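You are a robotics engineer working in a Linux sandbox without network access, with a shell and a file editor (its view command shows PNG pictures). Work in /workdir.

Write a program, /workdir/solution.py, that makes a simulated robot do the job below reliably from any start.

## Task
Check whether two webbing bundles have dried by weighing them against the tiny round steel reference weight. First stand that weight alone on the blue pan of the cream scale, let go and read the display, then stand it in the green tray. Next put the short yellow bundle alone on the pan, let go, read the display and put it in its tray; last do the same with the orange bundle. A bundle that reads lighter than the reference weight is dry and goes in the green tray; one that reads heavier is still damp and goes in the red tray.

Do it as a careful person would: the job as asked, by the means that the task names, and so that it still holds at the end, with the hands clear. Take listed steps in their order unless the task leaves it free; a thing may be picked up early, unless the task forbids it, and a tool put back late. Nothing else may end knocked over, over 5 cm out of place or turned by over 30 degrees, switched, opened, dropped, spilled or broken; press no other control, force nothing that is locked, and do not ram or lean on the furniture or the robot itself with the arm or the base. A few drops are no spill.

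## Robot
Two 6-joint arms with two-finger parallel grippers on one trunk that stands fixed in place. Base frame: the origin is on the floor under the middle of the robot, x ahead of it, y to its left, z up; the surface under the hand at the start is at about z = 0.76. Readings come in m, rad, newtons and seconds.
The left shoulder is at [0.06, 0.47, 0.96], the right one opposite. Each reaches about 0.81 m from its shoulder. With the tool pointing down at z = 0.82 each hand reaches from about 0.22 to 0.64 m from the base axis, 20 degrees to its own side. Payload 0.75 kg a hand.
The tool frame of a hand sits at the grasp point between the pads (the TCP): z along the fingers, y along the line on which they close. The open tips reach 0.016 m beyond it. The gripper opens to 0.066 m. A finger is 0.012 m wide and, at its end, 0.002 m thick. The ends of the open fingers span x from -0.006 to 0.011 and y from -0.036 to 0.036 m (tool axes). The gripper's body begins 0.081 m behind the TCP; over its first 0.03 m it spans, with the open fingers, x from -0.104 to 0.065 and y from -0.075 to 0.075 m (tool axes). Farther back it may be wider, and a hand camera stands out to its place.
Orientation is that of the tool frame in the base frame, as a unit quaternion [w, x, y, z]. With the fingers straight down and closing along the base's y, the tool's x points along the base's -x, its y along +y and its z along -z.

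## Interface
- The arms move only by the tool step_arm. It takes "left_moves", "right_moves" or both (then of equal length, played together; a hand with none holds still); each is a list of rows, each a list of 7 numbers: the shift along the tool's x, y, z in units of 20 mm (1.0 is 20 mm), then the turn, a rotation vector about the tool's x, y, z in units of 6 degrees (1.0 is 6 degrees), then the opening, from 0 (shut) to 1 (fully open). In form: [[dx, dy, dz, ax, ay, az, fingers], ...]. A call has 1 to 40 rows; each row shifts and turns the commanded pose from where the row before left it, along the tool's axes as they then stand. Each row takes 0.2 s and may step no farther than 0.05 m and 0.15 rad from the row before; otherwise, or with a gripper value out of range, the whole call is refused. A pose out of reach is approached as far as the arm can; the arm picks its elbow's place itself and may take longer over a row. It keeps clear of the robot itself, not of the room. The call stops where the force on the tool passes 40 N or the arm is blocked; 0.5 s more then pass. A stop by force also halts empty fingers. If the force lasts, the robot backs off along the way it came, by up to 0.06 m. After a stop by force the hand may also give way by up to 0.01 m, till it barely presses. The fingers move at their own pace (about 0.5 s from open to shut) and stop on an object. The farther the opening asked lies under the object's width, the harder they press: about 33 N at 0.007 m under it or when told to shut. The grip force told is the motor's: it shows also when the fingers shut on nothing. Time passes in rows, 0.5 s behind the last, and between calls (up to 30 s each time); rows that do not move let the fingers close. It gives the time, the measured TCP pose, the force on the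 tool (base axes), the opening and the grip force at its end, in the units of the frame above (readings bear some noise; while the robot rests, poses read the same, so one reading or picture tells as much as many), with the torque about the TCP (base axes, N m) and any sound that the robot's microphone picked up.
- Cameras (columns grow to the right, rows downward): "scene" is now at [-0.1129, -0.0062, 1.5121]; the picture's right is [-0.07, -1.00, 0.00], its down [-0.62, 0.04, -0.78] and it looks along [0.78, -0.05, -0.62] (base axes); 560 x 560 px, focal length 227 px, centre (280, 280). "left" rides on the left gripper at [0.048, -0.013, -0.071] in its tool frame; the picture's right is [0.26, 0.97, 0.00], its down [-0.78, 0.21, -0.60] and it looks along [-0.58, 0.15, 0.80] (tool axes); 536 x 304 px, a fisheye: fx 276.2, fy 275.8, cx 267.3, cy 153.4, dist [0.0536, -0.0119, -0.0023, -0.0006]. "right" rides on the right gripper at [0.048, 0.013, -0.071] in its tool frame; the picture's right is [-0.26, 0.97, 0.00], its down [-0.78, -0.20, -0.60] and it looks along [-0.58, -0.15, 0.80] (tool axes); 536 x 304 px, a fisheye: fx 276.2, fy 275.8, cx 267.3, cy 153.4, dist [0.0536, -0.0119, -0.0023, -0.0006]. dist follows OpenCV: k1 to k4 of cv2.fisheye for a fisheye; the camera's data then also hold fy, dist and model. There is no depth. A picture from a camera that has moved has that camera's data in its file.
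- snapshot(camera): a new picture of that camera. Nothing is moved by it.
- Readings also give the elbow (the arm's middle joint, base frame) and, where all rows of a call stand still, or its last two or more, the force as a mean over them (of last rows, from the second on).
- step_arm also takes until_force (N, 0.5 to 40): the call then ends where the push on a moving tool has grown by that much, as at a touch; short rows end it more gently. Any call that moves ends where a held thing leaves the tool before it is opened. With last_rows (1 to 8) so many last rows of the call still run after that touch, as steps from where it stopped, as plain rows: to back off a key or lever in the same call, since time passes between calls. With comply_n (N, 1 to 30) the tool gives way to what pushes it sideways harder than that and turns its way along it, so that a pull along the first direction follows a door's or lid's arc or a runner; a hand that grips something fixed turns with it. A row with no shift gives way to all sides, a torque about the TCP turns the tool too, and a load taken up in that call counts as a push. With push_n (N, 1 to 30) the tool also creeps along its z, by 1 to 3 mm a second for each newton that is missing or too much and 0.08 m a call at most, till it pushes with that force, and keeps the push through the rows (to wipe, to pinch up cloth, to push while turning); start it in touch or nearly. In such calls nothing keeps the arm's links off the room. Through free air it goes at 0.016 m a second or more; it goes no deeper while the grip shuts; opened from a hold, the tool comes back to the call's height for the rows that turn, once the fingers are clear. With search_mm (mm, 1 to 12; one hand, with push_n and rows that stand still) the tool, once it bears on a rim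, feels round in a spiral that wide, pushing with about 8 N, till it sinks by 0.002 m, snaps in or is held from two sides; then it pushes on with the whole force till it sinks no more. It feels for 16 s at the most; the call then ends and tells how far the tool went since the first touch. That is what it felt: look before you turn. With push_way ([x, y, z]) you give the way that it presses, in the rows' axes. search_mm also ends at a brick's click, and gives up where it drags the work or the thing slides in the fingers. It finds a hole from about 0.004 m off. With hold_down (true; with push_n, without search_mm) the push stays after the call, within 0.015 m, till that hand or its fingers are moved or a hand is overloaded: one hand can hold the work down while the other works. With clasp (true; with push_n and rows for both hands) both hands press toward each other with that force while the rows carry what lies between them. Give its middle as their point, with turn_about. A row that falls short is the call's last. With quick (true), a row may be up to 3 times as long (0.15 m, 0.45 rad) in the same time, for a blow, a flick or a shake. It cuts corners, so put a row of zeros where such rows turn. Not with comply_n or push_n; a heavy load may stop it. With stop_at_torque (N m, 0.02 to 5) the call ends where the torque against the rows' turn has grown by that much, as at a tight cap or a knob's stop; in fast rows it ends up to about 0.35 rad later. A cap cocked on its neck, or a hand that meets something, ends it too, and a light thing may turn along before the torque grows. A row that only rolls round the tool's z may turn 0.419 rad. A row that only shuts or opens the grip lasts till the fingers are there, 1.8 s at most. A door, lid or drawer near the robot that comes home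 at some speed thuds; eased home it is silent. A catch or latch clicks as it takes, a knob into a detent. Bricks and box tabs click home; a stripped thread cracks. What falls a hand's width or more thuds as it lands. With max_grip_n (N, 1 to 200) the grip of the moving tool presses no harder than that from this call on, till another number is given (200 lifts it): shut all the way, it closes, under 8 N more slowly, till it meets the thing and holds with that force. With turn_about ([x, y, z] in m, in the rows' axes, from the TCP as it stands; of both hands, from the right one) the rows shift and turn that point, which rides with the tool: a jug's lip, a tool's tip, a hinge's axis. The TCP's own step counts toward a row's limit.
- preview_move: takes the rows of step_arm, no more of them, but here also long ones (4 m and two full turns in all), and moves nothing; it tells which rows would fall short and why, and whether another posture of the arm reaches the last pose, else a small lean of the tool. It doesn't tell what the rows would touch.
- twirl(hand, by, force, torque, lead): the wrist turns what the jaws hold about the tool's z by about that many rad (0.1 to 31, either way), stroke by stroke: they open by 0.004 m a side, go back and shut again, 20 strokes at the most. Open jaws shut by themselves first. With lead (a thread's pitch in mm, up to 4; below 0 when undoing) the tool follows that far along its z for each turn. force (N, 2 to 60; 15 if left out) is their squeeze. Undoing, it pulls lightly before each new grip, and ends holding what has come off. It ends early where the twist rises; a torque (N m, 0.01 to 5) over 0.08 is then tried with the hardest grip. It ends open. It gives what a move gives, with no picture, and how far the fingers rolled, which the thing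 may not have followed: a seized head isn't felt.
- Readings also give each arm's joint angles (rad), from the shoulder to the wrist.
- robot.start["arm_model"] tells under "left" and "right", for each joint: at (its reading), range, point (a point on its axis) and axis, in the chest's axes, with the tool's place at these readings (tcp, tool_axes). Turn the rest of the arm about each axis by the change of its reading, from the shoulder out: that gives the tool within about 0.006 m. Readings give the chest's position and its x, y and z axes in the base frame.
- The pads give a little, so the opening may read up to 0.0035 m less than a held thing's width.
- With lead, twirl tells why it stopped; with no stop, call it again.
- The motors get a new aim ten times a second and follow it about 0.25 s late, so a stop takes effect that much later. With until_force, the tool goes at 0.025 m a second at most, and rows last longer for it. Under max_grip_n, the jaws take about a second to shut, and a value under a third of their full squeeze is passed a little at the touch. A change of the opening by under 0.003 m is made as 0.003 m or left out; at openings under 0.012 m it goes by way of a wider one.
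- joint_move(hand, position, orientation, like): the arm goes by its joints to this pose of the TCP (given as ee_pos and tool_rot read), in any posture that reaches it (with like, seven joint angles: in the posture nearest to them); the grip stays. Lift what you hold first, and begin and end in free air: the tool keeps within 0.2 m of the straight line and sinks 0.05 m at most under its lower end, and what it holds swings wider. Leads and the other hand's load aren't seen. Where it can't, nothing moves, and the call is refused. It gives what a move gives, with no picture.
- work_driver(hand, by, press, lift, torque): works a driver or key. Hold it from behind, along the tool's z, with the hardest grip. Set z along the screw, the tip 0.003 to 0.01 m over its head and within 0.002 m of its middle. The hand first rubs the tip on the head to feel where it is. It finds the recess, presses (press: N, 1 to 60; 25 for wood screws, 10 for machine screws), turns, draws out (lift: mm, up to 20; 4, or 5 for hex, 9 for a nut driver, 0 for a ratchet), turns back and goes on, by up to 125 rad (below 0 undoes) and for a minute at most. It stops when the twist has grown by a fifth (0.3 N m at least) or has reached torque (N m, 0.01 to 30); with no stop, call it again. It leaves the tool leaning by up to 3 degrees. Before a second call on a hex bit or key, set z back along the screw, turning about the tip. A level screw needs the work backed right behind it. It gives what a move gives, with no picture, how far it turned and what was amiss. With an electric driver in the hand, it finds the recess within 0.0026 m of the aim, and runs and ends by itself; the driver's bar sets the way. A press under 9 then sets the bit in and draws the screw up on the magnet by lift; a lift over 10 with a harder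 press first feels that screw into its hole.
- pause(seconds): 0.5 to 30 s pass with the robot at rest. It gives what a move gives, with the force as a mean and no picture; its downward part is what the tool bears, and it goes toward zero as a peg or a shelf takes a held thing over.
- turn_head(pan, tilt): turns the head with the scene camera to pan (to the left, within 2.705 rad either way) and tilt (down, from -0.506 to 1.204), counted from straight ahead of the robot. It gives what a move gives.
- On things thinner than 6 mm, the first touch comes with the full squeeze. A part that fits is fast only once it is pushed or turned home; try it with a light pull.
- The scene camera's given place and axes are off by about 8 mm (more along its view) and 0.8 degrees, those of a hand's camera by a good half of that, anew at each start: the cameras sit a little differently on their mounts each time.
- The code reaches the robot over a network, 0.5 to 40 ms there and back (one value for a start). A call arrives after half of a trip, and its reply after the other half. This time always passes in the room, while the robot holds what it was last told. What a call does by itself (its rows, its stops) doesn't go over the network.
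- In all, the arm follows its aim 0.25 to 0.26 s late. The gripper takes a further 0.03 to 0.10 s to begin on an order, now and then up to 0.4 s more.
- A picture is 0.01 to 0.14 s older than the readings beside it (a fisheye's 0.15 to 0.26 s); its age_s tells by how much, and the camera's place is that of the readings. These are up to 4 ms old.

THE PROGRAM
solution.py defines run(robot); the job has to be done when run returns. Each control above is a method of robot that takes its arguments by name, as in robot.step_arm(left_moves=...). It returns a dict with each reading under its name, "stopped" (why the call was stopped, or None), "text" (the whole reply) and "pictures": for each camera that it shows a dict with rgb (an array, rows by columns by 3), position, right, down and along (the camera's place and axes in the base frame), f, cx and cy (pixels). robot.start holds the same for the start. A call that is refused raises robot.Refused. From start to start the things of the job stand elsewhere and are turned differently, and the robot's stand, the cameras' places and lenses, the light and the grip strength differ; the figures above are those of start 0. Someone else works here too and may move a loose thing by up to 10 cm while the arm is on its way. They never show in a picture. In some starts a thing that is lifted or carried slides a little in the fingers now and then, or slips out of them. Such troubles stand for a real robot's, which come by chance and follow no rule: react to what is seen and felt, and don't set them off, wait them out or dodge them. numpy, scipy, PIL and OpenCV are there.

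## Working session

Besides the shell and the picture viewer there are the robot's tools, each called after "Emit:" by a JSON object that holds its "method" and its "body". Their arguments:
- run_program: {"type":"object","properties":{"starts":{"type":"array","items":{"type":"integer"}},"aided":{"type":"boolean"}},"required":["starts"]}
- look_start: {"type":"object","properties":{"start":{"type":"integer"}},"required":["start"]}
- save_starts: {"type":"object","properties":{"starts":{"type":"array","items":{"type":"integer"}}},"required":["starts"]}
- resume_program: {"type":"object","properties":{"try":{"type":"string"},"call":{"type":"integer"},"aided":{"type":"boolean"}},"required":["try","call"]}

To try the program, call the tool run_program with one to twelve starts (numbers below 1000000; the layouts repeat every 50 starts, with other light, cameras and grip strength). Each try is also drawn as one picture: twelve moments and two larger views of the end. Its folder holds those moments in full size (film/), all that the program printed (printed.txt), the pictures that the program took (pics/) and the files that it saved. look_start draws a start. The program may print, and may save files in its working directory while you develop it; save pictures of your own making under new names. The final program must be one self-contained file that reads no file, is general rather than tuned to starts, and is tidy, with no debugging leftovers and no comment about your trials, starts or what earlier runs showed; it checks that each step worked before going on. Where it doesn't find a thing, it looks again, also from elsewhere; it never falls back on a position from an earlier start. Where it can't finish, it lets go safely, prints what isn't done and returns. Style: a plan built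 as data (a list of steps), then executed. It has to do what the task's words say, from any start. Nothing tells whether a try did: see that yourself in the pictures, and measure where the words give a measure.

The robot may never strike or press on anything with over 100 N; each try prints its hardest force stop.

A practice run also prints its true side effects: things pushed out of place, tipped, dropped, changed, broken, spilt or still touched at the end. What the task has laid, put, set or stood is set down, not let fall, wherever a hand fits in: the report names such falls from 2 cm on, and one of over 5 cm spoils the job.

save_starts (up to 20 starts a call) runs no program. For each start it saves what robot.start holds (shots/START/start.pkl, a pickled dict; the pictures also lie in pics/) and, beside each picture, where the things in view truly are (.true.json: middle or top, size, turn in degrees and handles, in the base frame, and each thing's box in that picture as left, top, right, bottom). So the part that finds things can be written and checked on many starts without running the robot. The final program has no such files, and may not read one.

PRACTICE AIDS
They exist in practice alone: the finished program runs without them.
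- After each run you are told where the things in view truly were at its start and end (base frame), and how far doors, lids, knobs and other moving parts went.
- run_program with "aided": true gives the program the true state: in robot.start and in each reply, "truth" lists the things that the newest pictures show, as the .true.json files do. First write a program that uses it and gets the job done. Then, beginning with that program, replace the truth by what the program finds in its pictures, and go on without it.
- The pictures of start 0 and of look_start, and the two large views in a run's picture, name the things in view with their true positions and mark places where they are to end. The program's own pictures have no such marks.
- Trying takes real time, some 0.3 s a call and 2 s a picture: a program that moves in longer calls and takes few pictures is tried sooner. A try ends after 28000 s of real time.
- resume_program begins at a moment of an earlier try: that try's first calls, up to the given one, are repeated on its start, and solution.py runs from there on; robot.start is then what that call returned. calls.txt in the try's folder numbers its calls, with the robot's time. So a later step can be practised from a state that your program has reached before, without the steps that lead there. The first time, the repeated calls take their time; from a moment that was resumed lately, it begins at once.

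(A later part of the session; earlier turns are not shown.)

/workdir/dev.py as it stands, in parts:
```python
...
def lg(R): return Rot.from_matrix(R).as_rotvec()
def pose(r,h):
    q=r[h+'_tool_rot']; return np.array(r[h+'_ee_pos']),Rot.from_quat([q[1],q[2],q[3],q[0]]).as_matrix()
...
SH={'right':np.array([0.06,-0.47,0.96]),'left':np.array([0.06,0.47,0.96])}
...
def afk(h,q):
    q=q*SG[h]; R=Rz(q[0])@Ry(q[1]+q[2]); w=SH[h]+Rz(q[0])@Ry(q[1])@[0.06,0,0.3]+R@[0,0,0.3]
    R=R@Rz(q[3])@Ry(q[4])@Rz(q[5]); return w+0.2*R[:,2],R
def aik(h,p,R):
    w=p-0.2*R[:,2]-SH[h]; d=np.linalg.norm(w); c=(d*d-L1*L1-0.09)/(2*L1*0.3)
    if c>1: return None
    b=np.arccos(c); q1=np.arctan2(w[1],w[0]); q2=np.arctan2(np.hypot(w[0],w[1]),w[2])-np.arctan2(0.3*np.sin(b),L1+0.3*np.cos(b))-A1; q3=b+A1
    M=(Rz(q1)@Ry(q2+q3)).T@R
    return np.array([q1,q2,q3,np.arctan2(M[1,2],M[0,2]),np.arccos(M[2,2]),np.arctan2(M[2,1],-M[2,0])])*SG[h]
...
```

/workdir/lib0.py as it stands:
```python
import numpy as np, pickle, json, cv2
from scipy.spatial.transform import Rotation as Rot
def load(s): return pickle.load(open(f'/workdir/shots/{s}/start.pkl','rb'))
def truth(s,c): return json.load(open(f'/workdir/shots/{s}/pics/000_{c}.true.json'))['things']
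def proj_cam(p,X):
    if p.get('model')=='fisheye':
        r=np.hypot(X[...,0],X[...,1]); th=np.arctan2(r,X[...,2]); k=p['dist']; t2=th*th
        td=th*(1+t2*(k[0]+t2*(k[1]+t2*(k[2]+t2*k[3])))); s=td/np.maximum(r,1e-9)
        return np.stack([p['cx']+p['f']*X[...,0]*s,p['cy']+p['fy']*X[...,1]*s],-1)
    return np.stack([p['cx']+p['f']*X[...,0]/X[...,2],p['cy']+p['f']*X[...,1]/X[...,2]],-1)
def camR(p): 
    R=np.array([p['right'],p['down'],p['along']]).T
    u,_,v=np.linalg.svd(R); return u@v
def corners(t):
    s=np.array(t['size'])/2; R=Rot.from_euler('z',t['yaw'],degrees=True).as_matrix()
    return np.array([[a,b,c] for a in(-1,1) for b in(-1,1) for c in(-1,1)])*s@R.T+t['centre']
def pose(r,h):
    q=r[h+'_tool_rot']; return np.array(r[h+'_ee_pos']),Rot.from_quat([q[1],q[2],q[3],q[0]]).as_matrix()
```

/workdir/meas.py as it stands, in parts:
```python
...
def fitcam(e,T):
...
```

View /workdir/v/m.png

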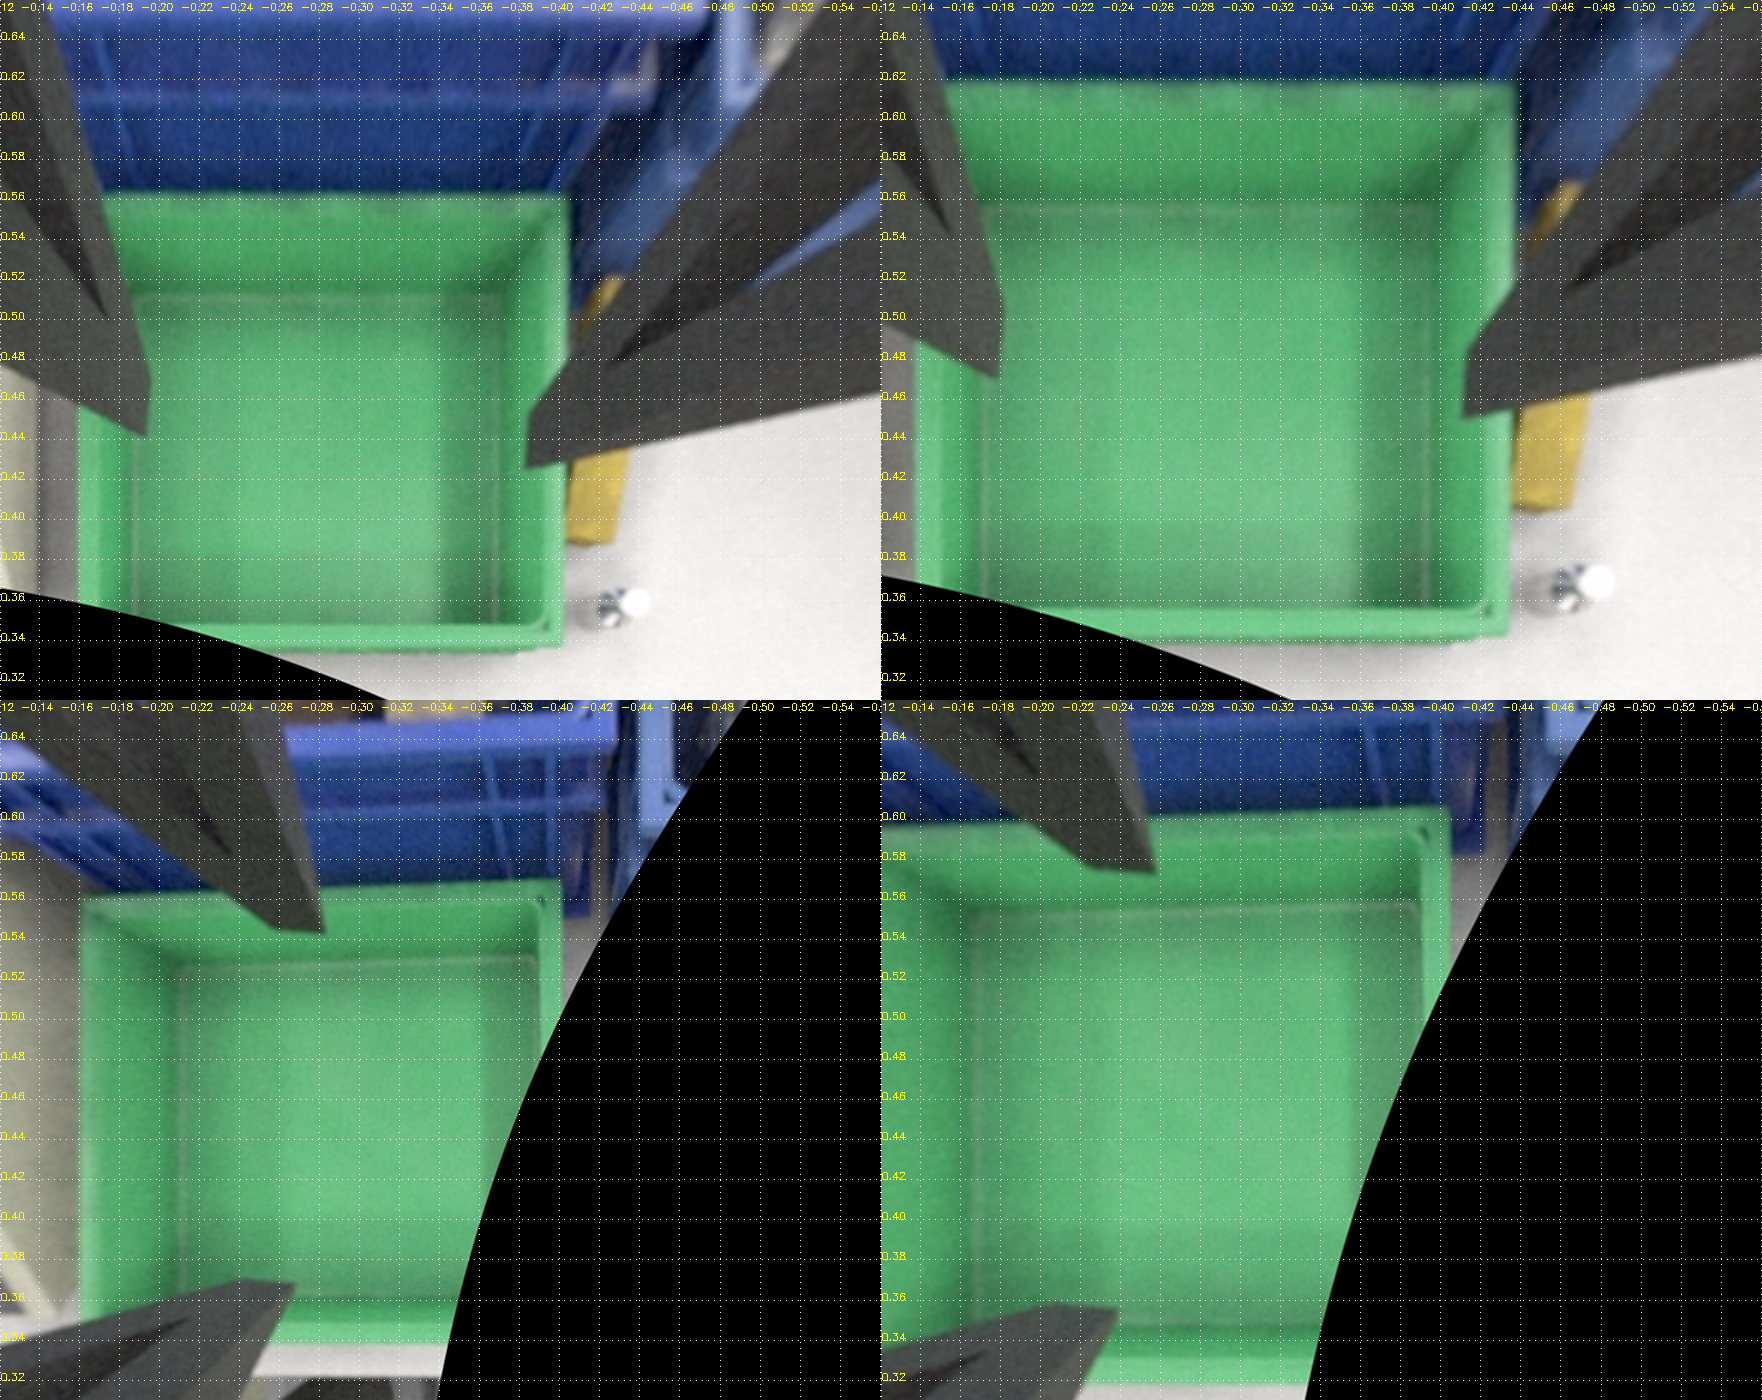

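```bash
cd /workdir && cat > wprof.py <<'EOF'
from vis0 import *
from scipy.optimize import minimize
from scipy.ndimage import map_coordinates
D=pickle.load(open('runs/007_start3/log.pkl','rb'))
S={}
for e in D['log']:
    if e['kind']=='snap': S.setdefault(e['tag'],e)
pts={'w2':(281,62),'w3':(298,166),'w7':(247,175),'w8':(266,165),'w10':(245,172),'w11':(254,128)}
ims=[]
for t,(u,v) in pts.items():
    im=S[t]['pic']['rgb']; im=cv2.copyMakeBorder(im,80,80,0,0,0)
    ims.append(cv2.resize(im[v+80-75:v+80+70,u-50:u+50],None,fx=6,fy=6,interpolation=cv2.INTER_CUBIC))
cv2.imwrite('v/m.png',np.vstack([np.hstack(ims[:3]),np.hstack(ims[3:])])[...,::-1])
EOF
python wprof.py
```

```text
(no output)
```

View /workdir/v/m.png

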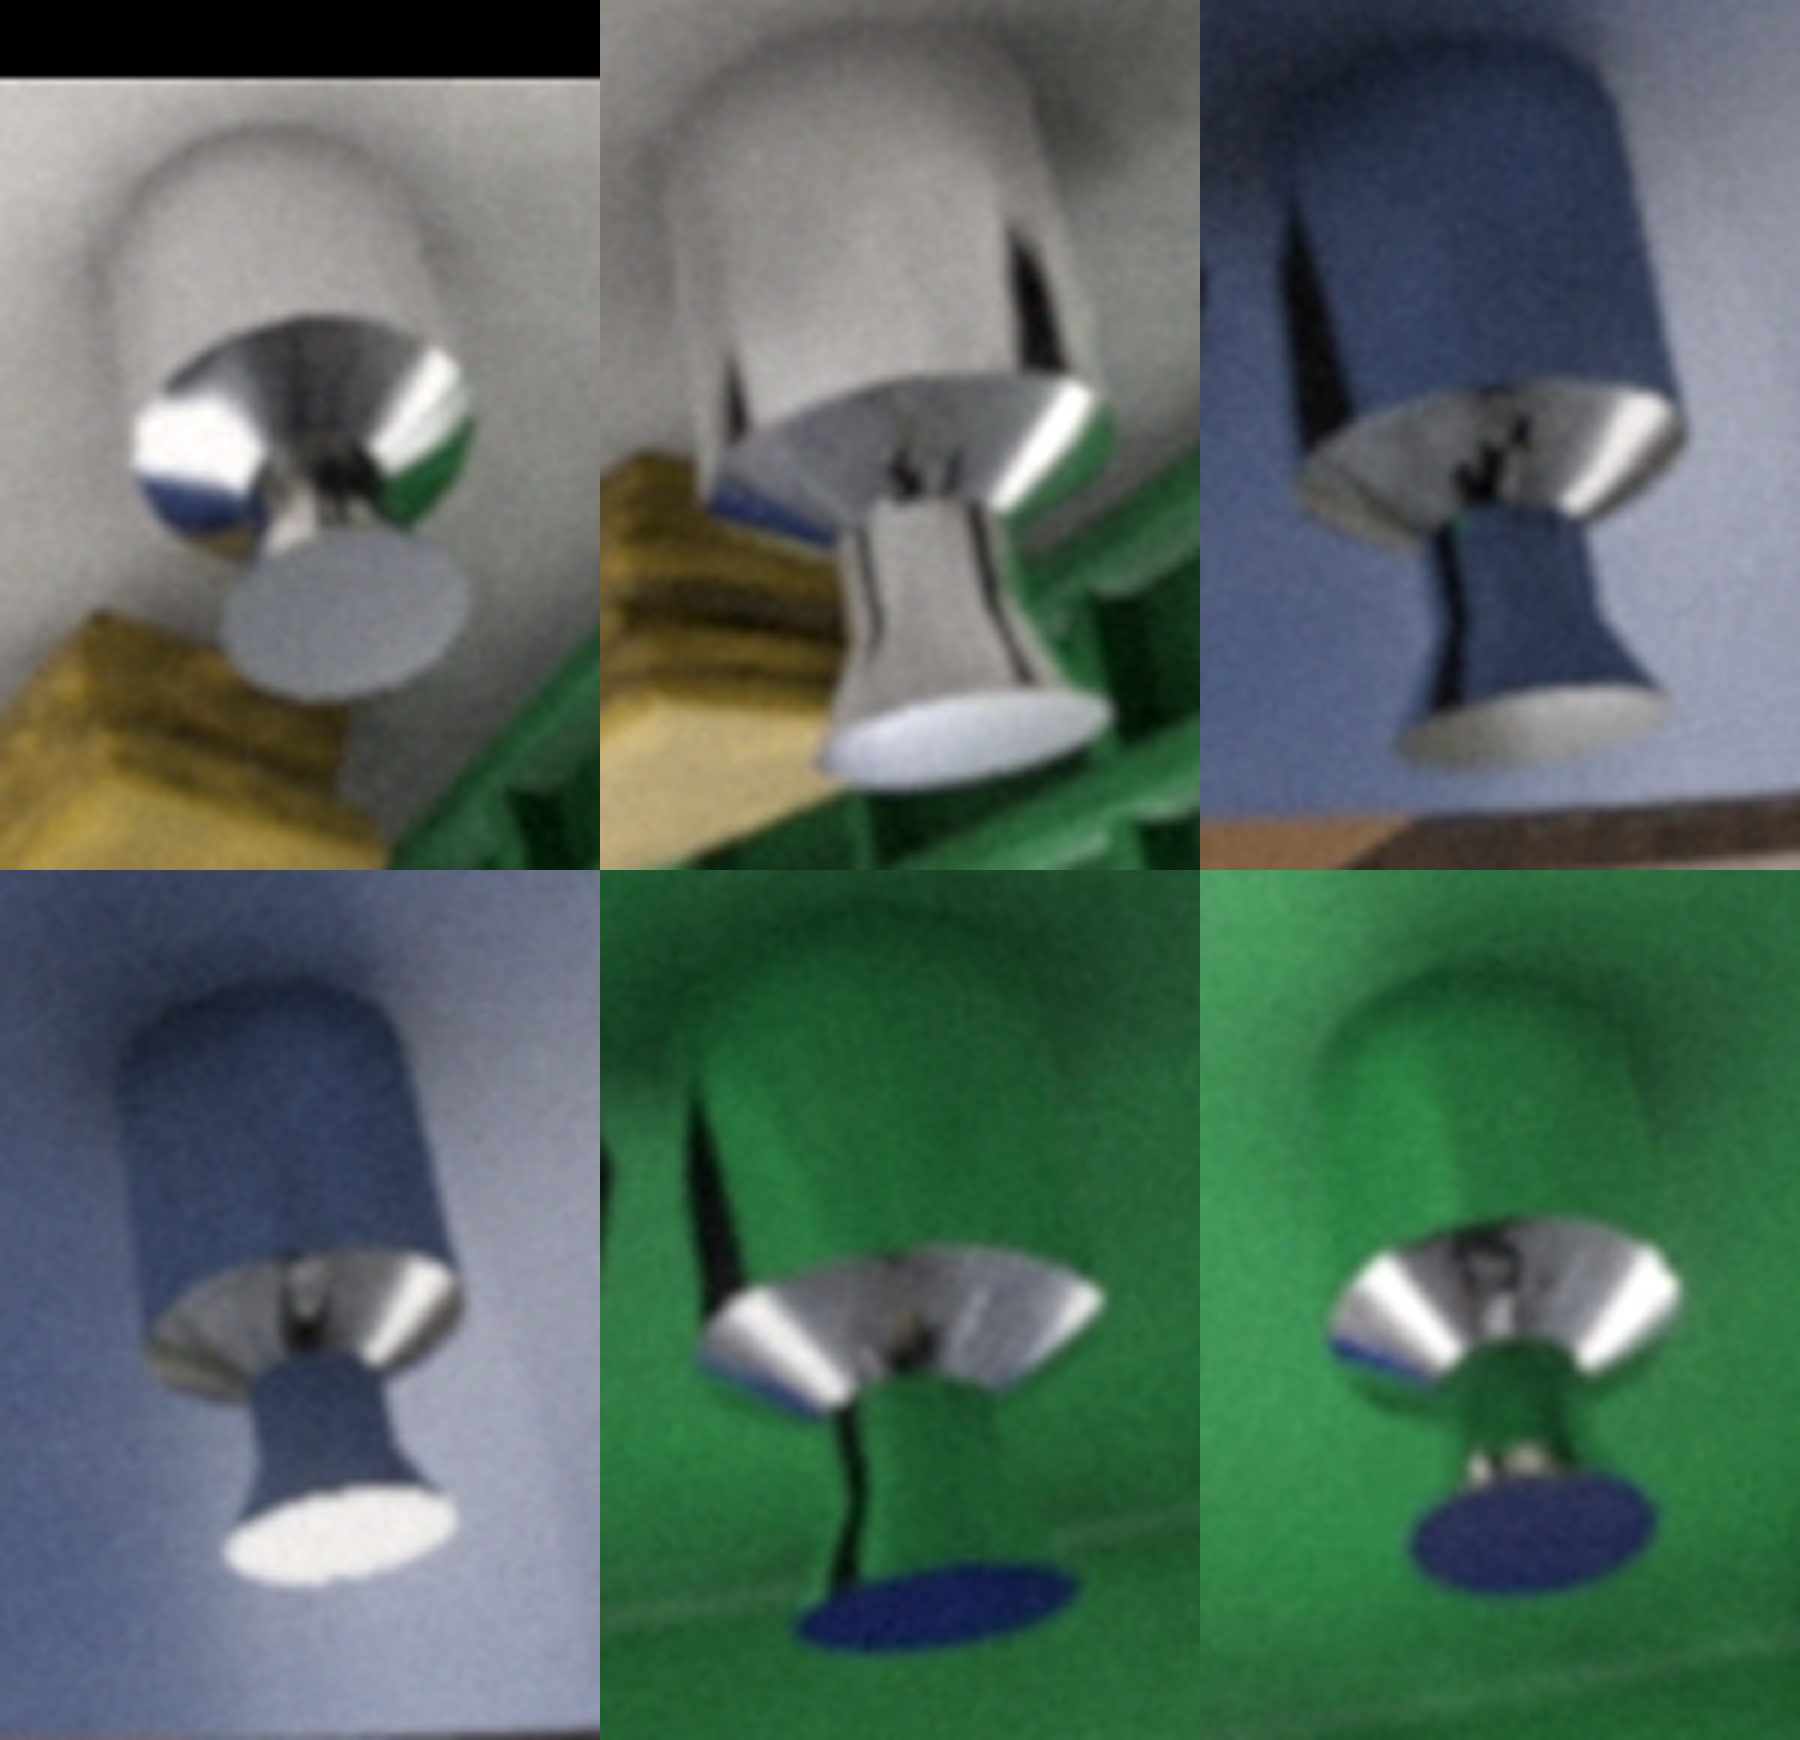

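```bash
cd /workdir && cat > an1.py <<'EOF'
from meas import *
import dev
np.set_printoptions(suppress=True,precision=1,linewidth=200)
for s in [2,3]:
    D=pickle.load(open(f'runs/007_start{s}/log.pkl','rb')); T=D['start']['truth']
    for h in ['right','left']:
      for e in D['log']:
        if e['kind']=='snap' and e['tag']=='tray' and e['h']==h:
            c,R,ctr=fitcam(e,T); P,Rt=pose(e['r'],h); p=e['pic']; Rc=camR(p)
            Rtrue=R@Rc.T@Rt; Ptrue=c+R@Rc.T@(P-p['position'])
            q=dev.aik(h,P,Rt); q2=dev.aik(h,Ptrue,Rtrue)
            print(s,h[0],np.round(q,2),'dq',(q2-q)*1000,'t',(Ptrue-P)*1000,'wtool',np.degrees(dev.lg(Rt.T@Rtrue)))
EOF
python an1.py
cat > an2.py <<'EOF'
from lib0 import *
import dev
np.set_printoptions(suppress=True,precision=1,linewidth=200)
for s in [2,3]:
    D=pickle.load(open(f'runs/007_start{s}/log.pkl','rb'))
    for h in ['right','left']:
        prev=None; R=[]
        for e in D['log']:
            if e['kind']=='move' and e['h']==h:
                q=np.array(e['r'][h+'_joint angles'])[dev.J]; qc=dev.aik(h,e['p'],e['R'])
                if qc is not None and prev is not None and e['tag'] not in('down','press','relax','open','shut','wait') and not e['r']['stopped'] and np.abs(qc-q).max()<0.08:
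                    P=pose(e['r'],h)[0]; R.append(np.r_[q-prev,qc-q,np.hypot(*(P-dev.SH[h])[:2])])
                prev=q
        R=np.array(R)
        for j in range(6):
            o=f'{s} {h[0]} j{j+1}'
            for sg in(1,-1):
                for lo,hi in((0.004,0.04),(0.04,9)):
                  for a,b in((0,0.5),(0.5,1)):
                    m=(sg*R[:,j]>lo)&(sg*R[:,j]<hi)&(R[:,12]>a)&(R[:,12]<b)
                    o+=f' | {R[m,6+j].mean()*1000:5.1f}±{R[m,6+j].std()*1000:3.1f}' if m.sum()>1 else ' |          '
            print(o)
EOF
python an2.py
```

```text
2 r [ 0.6  0.   1.7 -0.   1.5  0.6] dq [-13.5  32.1 -10.   28.2  25.3   1. ] t [-1.1  0.1 -8.5] wtool [0.2 3.2 1. ]
2 r [ 0.9 -0.2  2.1 -0.3  1.1  1. ] dq [-60.7  36.5 -11.3  71.   -2.4 -42.8] t [  5.3  -4.3 -10.8] wtool [0.1 3.9 2.6]
2 r [ 0.4  0.   1.8 -0.   1.4 -0.3] dq [ 125.   110.5 -132.1  -61.1  109.3  190.1] t [-0.6 37.6 -1.3] wtool [2.5 5.6 3.2]
2 r [ 0.3  0.1  1.6 -0.   1.4 -1.3] dq [-11.2  31.1 -15.6  53.4  16.9  14.1] t [-0.2  6.4 -7.2] wtool [-2.7 -2.3  2. ]
2 r [-0.1  0.2  1.9  0.5  1.2 -1.8] dq [ 3.8 10.1  6.6 48.8 -5.9 -3.4] t [ 1.   9.2 -1.9] wtool [ 0.1 -2.5  1. ]
2 r [ 0.6  0.2  1.5 -0.   1.4  1.3] dq [-34.    7.5  30.3  47.3 -18.2 -65.3] t [ -0.1  -6.2 -11.8] wtool [ 0.3  2.9 -1.3]
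2 r [ 0.6 -0.1  2.4 -0.2  0.5  0.4] dq [-26.   30.7 -42.5  75.   50.4   3.4] t [ 4.5 -1.  -2.1] wtool [-0.5  2.8  5.4]
2 r [ 0.5  0.2  1.8 -0.   1.1  0.1] dq [ -8.5   5.   21.   29.3 -40.4  10.1] t [-0.   2.2 -7.6] wtool [-1.6 -0.6  1.8]
2 r [0.5 0.2 1.8 0.  1.1 0.1] dq [-25.7  29.  -23.   53.9  32.1 -19.5] t [ 0.   0.2 -4.3] wtool [-2.7  2.4  1.6]
2 r [0.5 0.2 1.8 0.  1.2 0.1] dq [-23.1  24.4 -17.2  52.2  20.2 -17.9] t [ 0.4  0.9 -4.5] wtool [-2.7  1.8  1.4]
2 r [0.4 0.2 1.7 0.  1.2 0. ] dq [-17.9  34.2 -19.3  54.5  19.2 -14.9] t [ 0.   3.4 -7.8] wtool [-2.9  2.   1.2]
2 r [0.4 0.3 1.7 0.  1.2 0.1] dq [-19.7  21.6 -32.2  48.2  45.   -1.4] t [0.1 1.3 0.6] wtool [-2.5  2.   2. ]
2 l [ 0.4  0.2  1.5 -0.   1.5  0.4] dq [ -8.7   5.   44.2  -2.4 -43.5  62.3] t [  0.2   4.2 -15.2] wtool [-0.2  0.3 -4. ]
2 l [ 0.6 -0.2  2.1 -0.2  1.   0.7] dq [-54.9  72.2 -43.3  38.7 -10.1   5. ] t [ 17.7   3.6 -11.7] wtool [-0.1  2.1 -4.3]
2 l [ 0.2  0.2  1.6 -0.   1.4 -0.5] dq [  2.4  16.5  34.8  15.2 -62.5  94.2] t [  2.7  -4.8 -16.9] wtool [ 0.4 -1.  -5.5]
2 l [ 0.1  0.3  1.4 -0.   1.5 -1.4] dq [ -5.9  20.2  31.9  29.5 -48.3  69.2] t [  1.8  -3.5 -18.5] wtool [ 0.5 -1.6 -4.6]
2 l [-0.2  0.4  1.5  0.4  1.3 -1.9] dq [ 31.9  22.6  -6.8  -7.6 -16.4  69.9] t [  3.6 -11.9  -9.1] wtool [ 0.8  0.6 -2.6]
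2 l [0.5 0.4 1.3 0.  1.5 1.1] dq [-20.7  30.8  10.1   2.8 -29.1  15.5] t [  7.5   6.4 -17.2] wtool [-0.5  0.4 -2.1]
2 l [ 0.3  0.1  2.2  0.   0.5 -0.1] dq [ 13.8  47.3 -39.  -29.8  -0.1 138.1] t [ 9.5 -5.7 -6.5] wtool [-0.5  0.5 -5.7]
2 l [ 0.3  0.3  1.6  0.   1.2 -0. ] dq [ -3.9 -11.2  62.8   9.3 -89.5  59.5] t [ -1.2   0.4 -12.5] wtool [ 0.5 -2.2 -3.9]
2 l [ 0.3  0.4  1.5  0.   1.3 -0. ] dq [ -5.4  15.6   6.6   5.1 -28.   52.5] t [ 2.9  0.6 -9.1] wtool [ 0.3 -0.3 -3.4]
2 l [ 0.3  0.4  1.5 -0.   1.3 -0. ] dq [ -7.7  20.3  -4.4   4.8 -12.5  59.1] t [ 3.4  1.6 -8. ] wtool [ 0.3  0.2 -3.9]
2 l [ 0.3  0.4  1.6 -0.1  1.3 -0. ] dq [  5.5  15.7   6.8   6.8 -30.   69.4] t [ 1.9 -4.5 -9. ] wtool [ 0.4 -0.4 -3.7]
2 l [ 0.3  0.3  1.6 -0.1  1.3 -0. ] dq [ -2.9  30.    0.1   5.2 -28.5  63.6] t [  4.3  -1.2 -13. ] wtool [ 0.3  0.1 -3.8]
3 r [0.6 0.  1.7 0.  1.5 0.6] dq [-28.2 -28.8  75.3  32.7 -77.1  35.3] t [ -1.6  -5.6 -11.8] wtool [-2.5 -0.4  4. ]
3 r [ 0.9 -0.2  2.1 -0.3  1.1  1. ] dq [-31.4  23.4   6.5  38.4 -43.1  47.5] t [ 4.6  2.1 -9.8] wtool [-1.2  1.5  5.1]
3 r [ 0.4  0.   1.8 -0.   1.4 -0.3] dq [-10.7  18.9  20.3  37.3 -62.2  69.5] t [  5.4   6.1 -12.6] wtool [-1.5 -1.9  5.2]
3 r [ 0.3  0.1  1.6  0.   1.4 -1.3] dq [ 31.8  37.3 -31.1  -3.9  -9.2 103.1] t [ 6.7 14.6 -5.6] wtool [0.2 0.2 4. ]
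3 r [-0.1  0.2  1.9  0.5  1.2 -1.8] dq [ 18.   -1.4  15.7  16.3 -53.2  67.3] t [ 5.2  7.2 -3.5] wtool [ 2.  -0.1  3.6]
3 r [ 0.6  0.2  1.5 -0.   1.4  1.3] dq [-41.5   1.3  30.3  58.2 -40.3  -0.3] t [ 4.1 -4.7 -9.2] wtool [-1.4  3.1  3. ]
3 r [ 0.6 -0.1  2.4 -0.2  0.5  0.4] dq [ -1.1  10.7  -1.3  10.4 -24.5 106.6] t [ 2.7  3.2 -1.6] wtool [-0.6 -0.7  6.7]
3 r [ 0.5  0.2  1.8 -0.   1.1  0.1] dq [ -2.2  -5.2  41.3  16.  -71.9  65.4] t [ 0.   2.2 -9.1] wtool [-1.2 -1.9  4.3]
3 r [0.5 0.2 1.8 0.  1.1 0.1] dq [ -4.2  -3.5  32.1  31.2 -35.4  66.7] t [-4.9  1.9 -7. ] wtool [-1.6 -0.2  4.9]
3 r [0.5 0.2 1.8 0.  1.2 0.1] dq [ -8.8   7.7  17.4  29.3 -33.9  50.2] t [ 0.   2.  -7.7] wtool [-1.6 -0.3  4.1]
3 r [0.4 0.2 1.7 0.  1.2 0. ] dq [-10.2  14.5  15.4  40.5 -33.4  34. ] t [ 0.   3.7 -9.9] wtool [-2.2 -0.1  3.4]
3 r [0.4 0.3 1.7 0.  1.2 0.1] dq [ -8.5   9.5   5.9  30.  -15.8  40.8] t [ 0.   2.2 -5.3] wtool [-1.6  0.1  3.5]
3 l [ 0.4  0.2  1.5 -0.   1.5  0.4] dq [-18.3 -10.6  49.2   1.1  -9.3  54.7] t [ -6.7  10.4 -10.2] wtool [-0.6  1.6 -4.2]
3 l [ 0.6 -0.2  2.1 -0.2  1.   0.7] dq [-60.4  98.1 -88.3  39.1  57.6  10.7] t [19.6  6.3 -8.9] wtool [-1.9  4.3 -5.1]
3 l [ 0.2  0.2  1.6  0.   1.4 -0.5] dq [  7.   34.7  -3.3   6.5  -9.7 111.1] t [  2.5  -4.9 -13.2] wtool [ 0.9  0.9 -6. ]
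3 l [ 0.1  0.3  1.4  0.   1.5 -1.4] dq [  1.9  45.1 -22.   14.   17.6  69.3] t [  2.2  -4.  -13.7] wtool [ 2.4 -0.3 -3.9]
3 l [-0.2  0.4  1.5  0.4  1.3 -1.9] dq [ 53.8  26.3 -43.9 -32.7  30.9 118.4] t [  3.2 -18.1  -1.5] wtool [ 2.5  1.6 -3.1]
3 l [0.5 0.4 1.3 0.  1.5 1.1] dq [-30.6  13.9  31.2   8.4 -25.7   3.1] t [  3.5  12.  -15.6] wtool [-0.8  0.9 -2. ]
3 l [ 0.3  0.1  2.2  0.   0.5 -0.1] dq [ 10.5  63.9 -88.6 -25.6  84.1 153.7] t [11.1 -5.4 -4.1] wtool [-0.5  3.4 -7. ]
3 l [ 0.3  0.3  1.6 -0.   1.2 -0. ] dq [ -9.3   0.3  38.6  10.5 -54.4  63.7] t [ -0.4   2.3 -10.9] wtool [ 0.6 -0.9 -4.4]
3 l [ 0.3  0.4  1.5  0.   1.3 -0. ] dq [ -7.2  27.9 -22.6   0.6  21.7  59.7] t [ 1.8  2.7 -6.2] wtool [ 0.   1.6 -3.8]
3 l [ 0.3  0.4  1.5 -0.   1.3 -0. ] dq [-16.4  47.2 -61.1  11.   56.8  57.3] t [ 6.   3.6 -3.8] wtool [ 0.6  2.5 -4.4]
3 l [ 0.3  0.3  1.6 -0.1  1.2 -0. ] dq [ 3.4  7.8  0.9 13.5  0.2 64.2] t [-1.9 -3.7 -3.7] wtool [ 0.7  0.5 -3.7]
3 l [ 0.3  0.3  1.6 -0.1  1.3 -0. ] dq [ -4.7  59.2 -56.5   2.7  39.   72.2] t [ 7.2 -0.6 -9.4] wtool [ 0.2  2.4 -4.4]
2 r j1 |   3.9±2.1 |   2.5±2.0 |   4.0±2.2 |   2.9±1.7 |  -1.7±2.0 |  -2.6±2.6 |  -4.2±2.4 |  -3.3±0.6
2 r j2 |  -1.9±1.4 |  -1.9±7.2 |   2.0±1.5 |   0.6±7.0 | -25.1±18.8 | -47.2±3.4 | -34.3±6.9 | -40.1±19.7
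2 r j3 |   3.6±2.6 |   1.9±4.4 |   4.7±2.5 |  -2.2±9.5 | -12.7±2.7 | -10.3±7.5 | -17.7±3.2 | -17.7±7.2
2 r j4 |   0.4±3.1 |   3.3±2.2 |   6.8±5.3 |   6.6±3.1 |  -2.9±3.5 |  -4.1±3.2 |  -4.7±7.1 |  -3.5±3.1
2 r j5 |   3.3±3.7 |   2.5±5.3 |   7.8±3.0 |   5.5±5.3 |  -4.9±3.8 |  -5.7±4.4 |  -6.3±3.1 |  -5.7±7.6
2 r j6 |   7.7±4.8 |   3.7±5.9 |   8.6±5.5 |   5.6±3.5 |  -1.0±3.2 |  -2.1±3.3 |  -5.8±3.9 |  -6.5±4.1
2 l j1 |   3.1±1.9 |   1.6±1.4 |   3.7±1.5 |           |  -2.7±1.4 |  -3.3±1.7 |  -4.1±2.9 |  -4.2±2.6
2 l j2 |  -2.9±2.1 |  -2.9±1.6 |   0.2±3.2 |  -0.6±0.9 | -39.1±13.1 | -47.6±1.6 | -28.2±13.4 |          
2 l j3 |   4.7±3.1 |  -0.1±5.1 |   3.5±7.4 |  -7.6±10.5 | -12.7±4.0 | -16.5±3.7 | -18.7±5.9 | -19.9±3.2
2 l j4 |   4.2±6.1 |   6.8±2.0 |   7.6±4.6 |   7.7±6.2 |  -3.0±3.1 |   1.5±3.9 |  -4.8±4.4 |  -5.0±0.1
2 l j5 |   5.0±3.5 |   3.6±5.3 |   8.7±3.9 |           |  -6.0±4.1 |  -4.2±3.5 |  -9.4±6.8 |  -1.0±9.2
2 l j6 |   4.0±2.4 |   1.0±5.5 |   3.2±5.5 |   2.9±4.5 |  -2.8±3.2 |  -5.8±2.9 |  -8.3±6.7 |  -4.9±8.1
3 r j1 |   4.8±3.0 |   2.6±1.8 |   7.3±2.8 |   4.2±0.2 |  -2.8±1.9 |  -2.3±1.5 |  -2.0±2.1 |  -0.6±1.2
3 r j2 |  -2.7±3.1 |  -2.1±8.8 |   3.8±9.1 |   2.3±9.0 | -41.3±0.9 | -49.1±3.8 | -29.0±6.3 | -32.8±23.6
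3 r j3 |   9.7±7.7 |   2.1±4.3 |   3.5±6.2 |  -0.6±9.7 | -13.2±4.3 | -15.2±4.6 |  -9.6±23.9 | -22.3±11.1
3 r j4 |   2.5±3.4 |   2.2±3.9 |   2.3±9.3 |   6.4±2.0 |  -2.6±2.4 |  -2.6±3.2 | -17.8±19.9 |  -4.1±0.5
3 r j5 |   2.7±3.3 |   2.3±4.5 |   2.0±19.6 |   5.4±5.2 |  -5.6±3.4 |  -5.6±5.6 |  -8.0±6.4 |  -5.0±5.7
3 r j6 |   4.2±4.9 |   5.2±3.9 |  16.0±12.7 |   9.7±0.9 |  -2.2±5.9 |  -3.2±4.0 |   1.9±11.5 |  -3.4±2.2
3 l j1 |   2.9±2.0 |   2.7±1.6 |   4.0±2.7 |   4.6±1.0 |  -1.7±1.7 |  -2.3±1.2 |  -3.6±3.0 |  -2.3±1.3
3 l j2 |  -2.9±1.0 |  -3.1±0.8 |  -1.1±3.0 |   0.3±3.2 | -38.0±13.5 | -47.6±3.7 | -24.6±17.0 |          
3 l j3 |   1.9±5.0 |   2.1±5.5 |  -2.2±7.4 |  -8.2±11.9 | -12.8±3.2 | -13.2±2.8 | -15.9±4.5 | -20.7±4.9
3 l j4 |   4.2±5.4 |   2.6±3.2 |   4.8±4.7 |   5.7±5.0 |  -3.4±2.6 |   0.4±4.2 |  -5.6±5.9 |  -4.4±0.0
3 l j5 |   6.2±3.6 |   2.4±4.4 |   7.2±5.3 |  11.4±5.2 |  -2.5±1.8 |  -7.5±5.0 |  -2.7±4.0 |   0.6±8.8
3 l j6 |   3.4±3.2 |   0.8±4.1 |   4.3±7.3 |   7.2±1.2 |  -3.4±3.7 |  -2.0±5.4 |  -9.3±7.4 |  -5.1±4.7
```

```bash
cd /workdir && python -c "
from lib0 import *
import dev
np.set_printoptions(suppress=True,precision=2,linewidth=200)
E=[];C=[];M=[]
for s in range(50):
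    d=load(s); C.append(np.r_[d['chest position'],np.ravel(d['chest axes'])])
    for h in ['left','right']:
        q=np.array(d[h+'_joint angles'])[dev.J]; p,R=dev.afk(h,q); P,Rt=pose(d,h)
        c=d['pictures'][h]
        E.append(np.r_[(p-P)*1000,dev.lg(Rt.T@R)*1000]); M.append(np.r_[R.T@(c['position']-p)*1000,dev.lg(R.T@camR(c))*1000,c['f'],c['cx'],c['cy']])
E=np.array(E);M=np.array(M);C=np.array(C)
for k in (0,1): print(E[k::2].mean(0),E[k::2].std(0)); print(M[k::2].mean(0),M[k::2].std(0))
print(C.min(0)*1000,C.max(0)*1000)
print(np.array([load(s)['left_ee_pos']+load(s)['right_ee_pos'] for s in range(50)]).min(0),np.array([load(s)['left_ee_pos']+load(s)['right_ee_pos'] for s in range(50)]).max(0))
D=pickle.load(open('runs/007_start3/log.pkl','rb'))
E=[]
for e in D['log']:
    if e['kind']=='move':
        h=e['h']; q=np.array(e['r'][h+'_joint angles'])[dev.J]; p,R=dev.afk(h,q); P,Rt=pose(e['r'],h); E.append(np.r_[(p-P)*1000,dev.lg(Rt.T@R)*1000])
print(np.mean(E,0),np.std(E,0),np.abs(E).max(0))
print(e['r']['text'])
"; sed -n 1,12p runs/007_start3/calls.txt | cut -c1-200; ls runs/007_start3/pics | head -5; du -sh runs; df -h /workdir | tail -1
```

```text
[ 0.11 -0.38 -0.43 -0.31  0.9   0.99] [0.27 0.2  0.37 1.06 0.9  1.04]
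[  48.14  -12.43  -69.95 -544.5  -418.78 1263.1   276.2   267.3   153.4 ] [0.49 0.51 0.35 1.09 1.42 1.28 0.   0.   0.  ]
[ 0.25  0.24 -0.28  0.15  1.11 -0.57] [0.22 0.27 0.3  1.03 1.16 0.99]
[  48.32   12.5   -71.66 -448.95 -583.22 1759.81  276.2   267.3   153.4 ] [0.35 0.36 0.33 1.53 1.16 1.   0.   0.   0.  ]
[  -0.3   -0.2  959.7 1000.     0.     0.    -0.4 1000.     0.     0.     0.  1000. ] [   0.3    0.2  960.2 1000.     0.4    0.     0.  1000.     0.     0.     0.  1000. ]
[ 0.27  0.    1.02  0.26 -0.38  1.02] [ 0.35  0.14  1.09  0.43 -0.12  1.15]
[ 0.31  0.1  -0.45  0.03  0.78 -0.34] [0.27 0.33 0.35 0.98 1.22 1.41] [1.1  0.93 1.34 3.13 4.69 3.72]
time: 234.1
left_ee_pos: [0.3563, 0.2209, 1.037]
left_tool_rot: [0.297, 0.638, 0.644, -0.298]
left_contact_force: [-6.5, 0.7, -1.2]
left_mean force: [-7.41, 0.74, -1.31]
left_moment: [0.15, -0.25, 0.21]
left_opening: 0.0661
left_gripper_force: 0.1
left_joint angles: [0.316, -0.105, 0.0, 2.011, 0.937, 1.117, -1.63]
left_elbow: [0.0859, 0.4612, 1.265]
right_ee_pos: [0.3687, -0.0577, 1.0134]
right_tool_rot: [-0.007, -0.707, 0.707, -0.006]
right_contact_force: [2.4, 5.6, 4.5]
right_mean force: [4.53, 6.04, 6.13]
right_moment: [-0.23, 0.09, -0.03]
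right_opening: 0.0661
right_gripper_force: 0.0
right_joint angles: [0.932, 0.613, 0.0, 0.819, -0.01, 1.728, -0.641]
right_elbow: [0.1921, -0.2922, 1.171]
left joints allow a turn about the tool's z of: [1.396, -4.712]
chest position: [-0.0001, -0.0002, 0.96]
chest axes: [[1.0, 0.0, 0.0], [0.0, 1.0, 0.0], [0.0, 0.0, 1.0]]
head pan, tilt: [-0.04, 0.913]
stops so far: 2, the hardest at 51 N
1 1.7 s joint_move
2 3.2 s joint_move
3 3.2 s snapshot
4 5.3 s step_arm
5 5.4 s snapshot
6 6.5 s step_arm
7 6.5 s snapshot
8 8.7 s step_arm
9 8.7 s snapshot
10 10.6 s step_arm
11 10.6 s snapshot
12 11.9 s step_arm
000_left.json
000_left.png
000_right.json
000_right.png
000_scene.json
182M	runs
/dev/vda        252G  1.7G   80G   3% /
```

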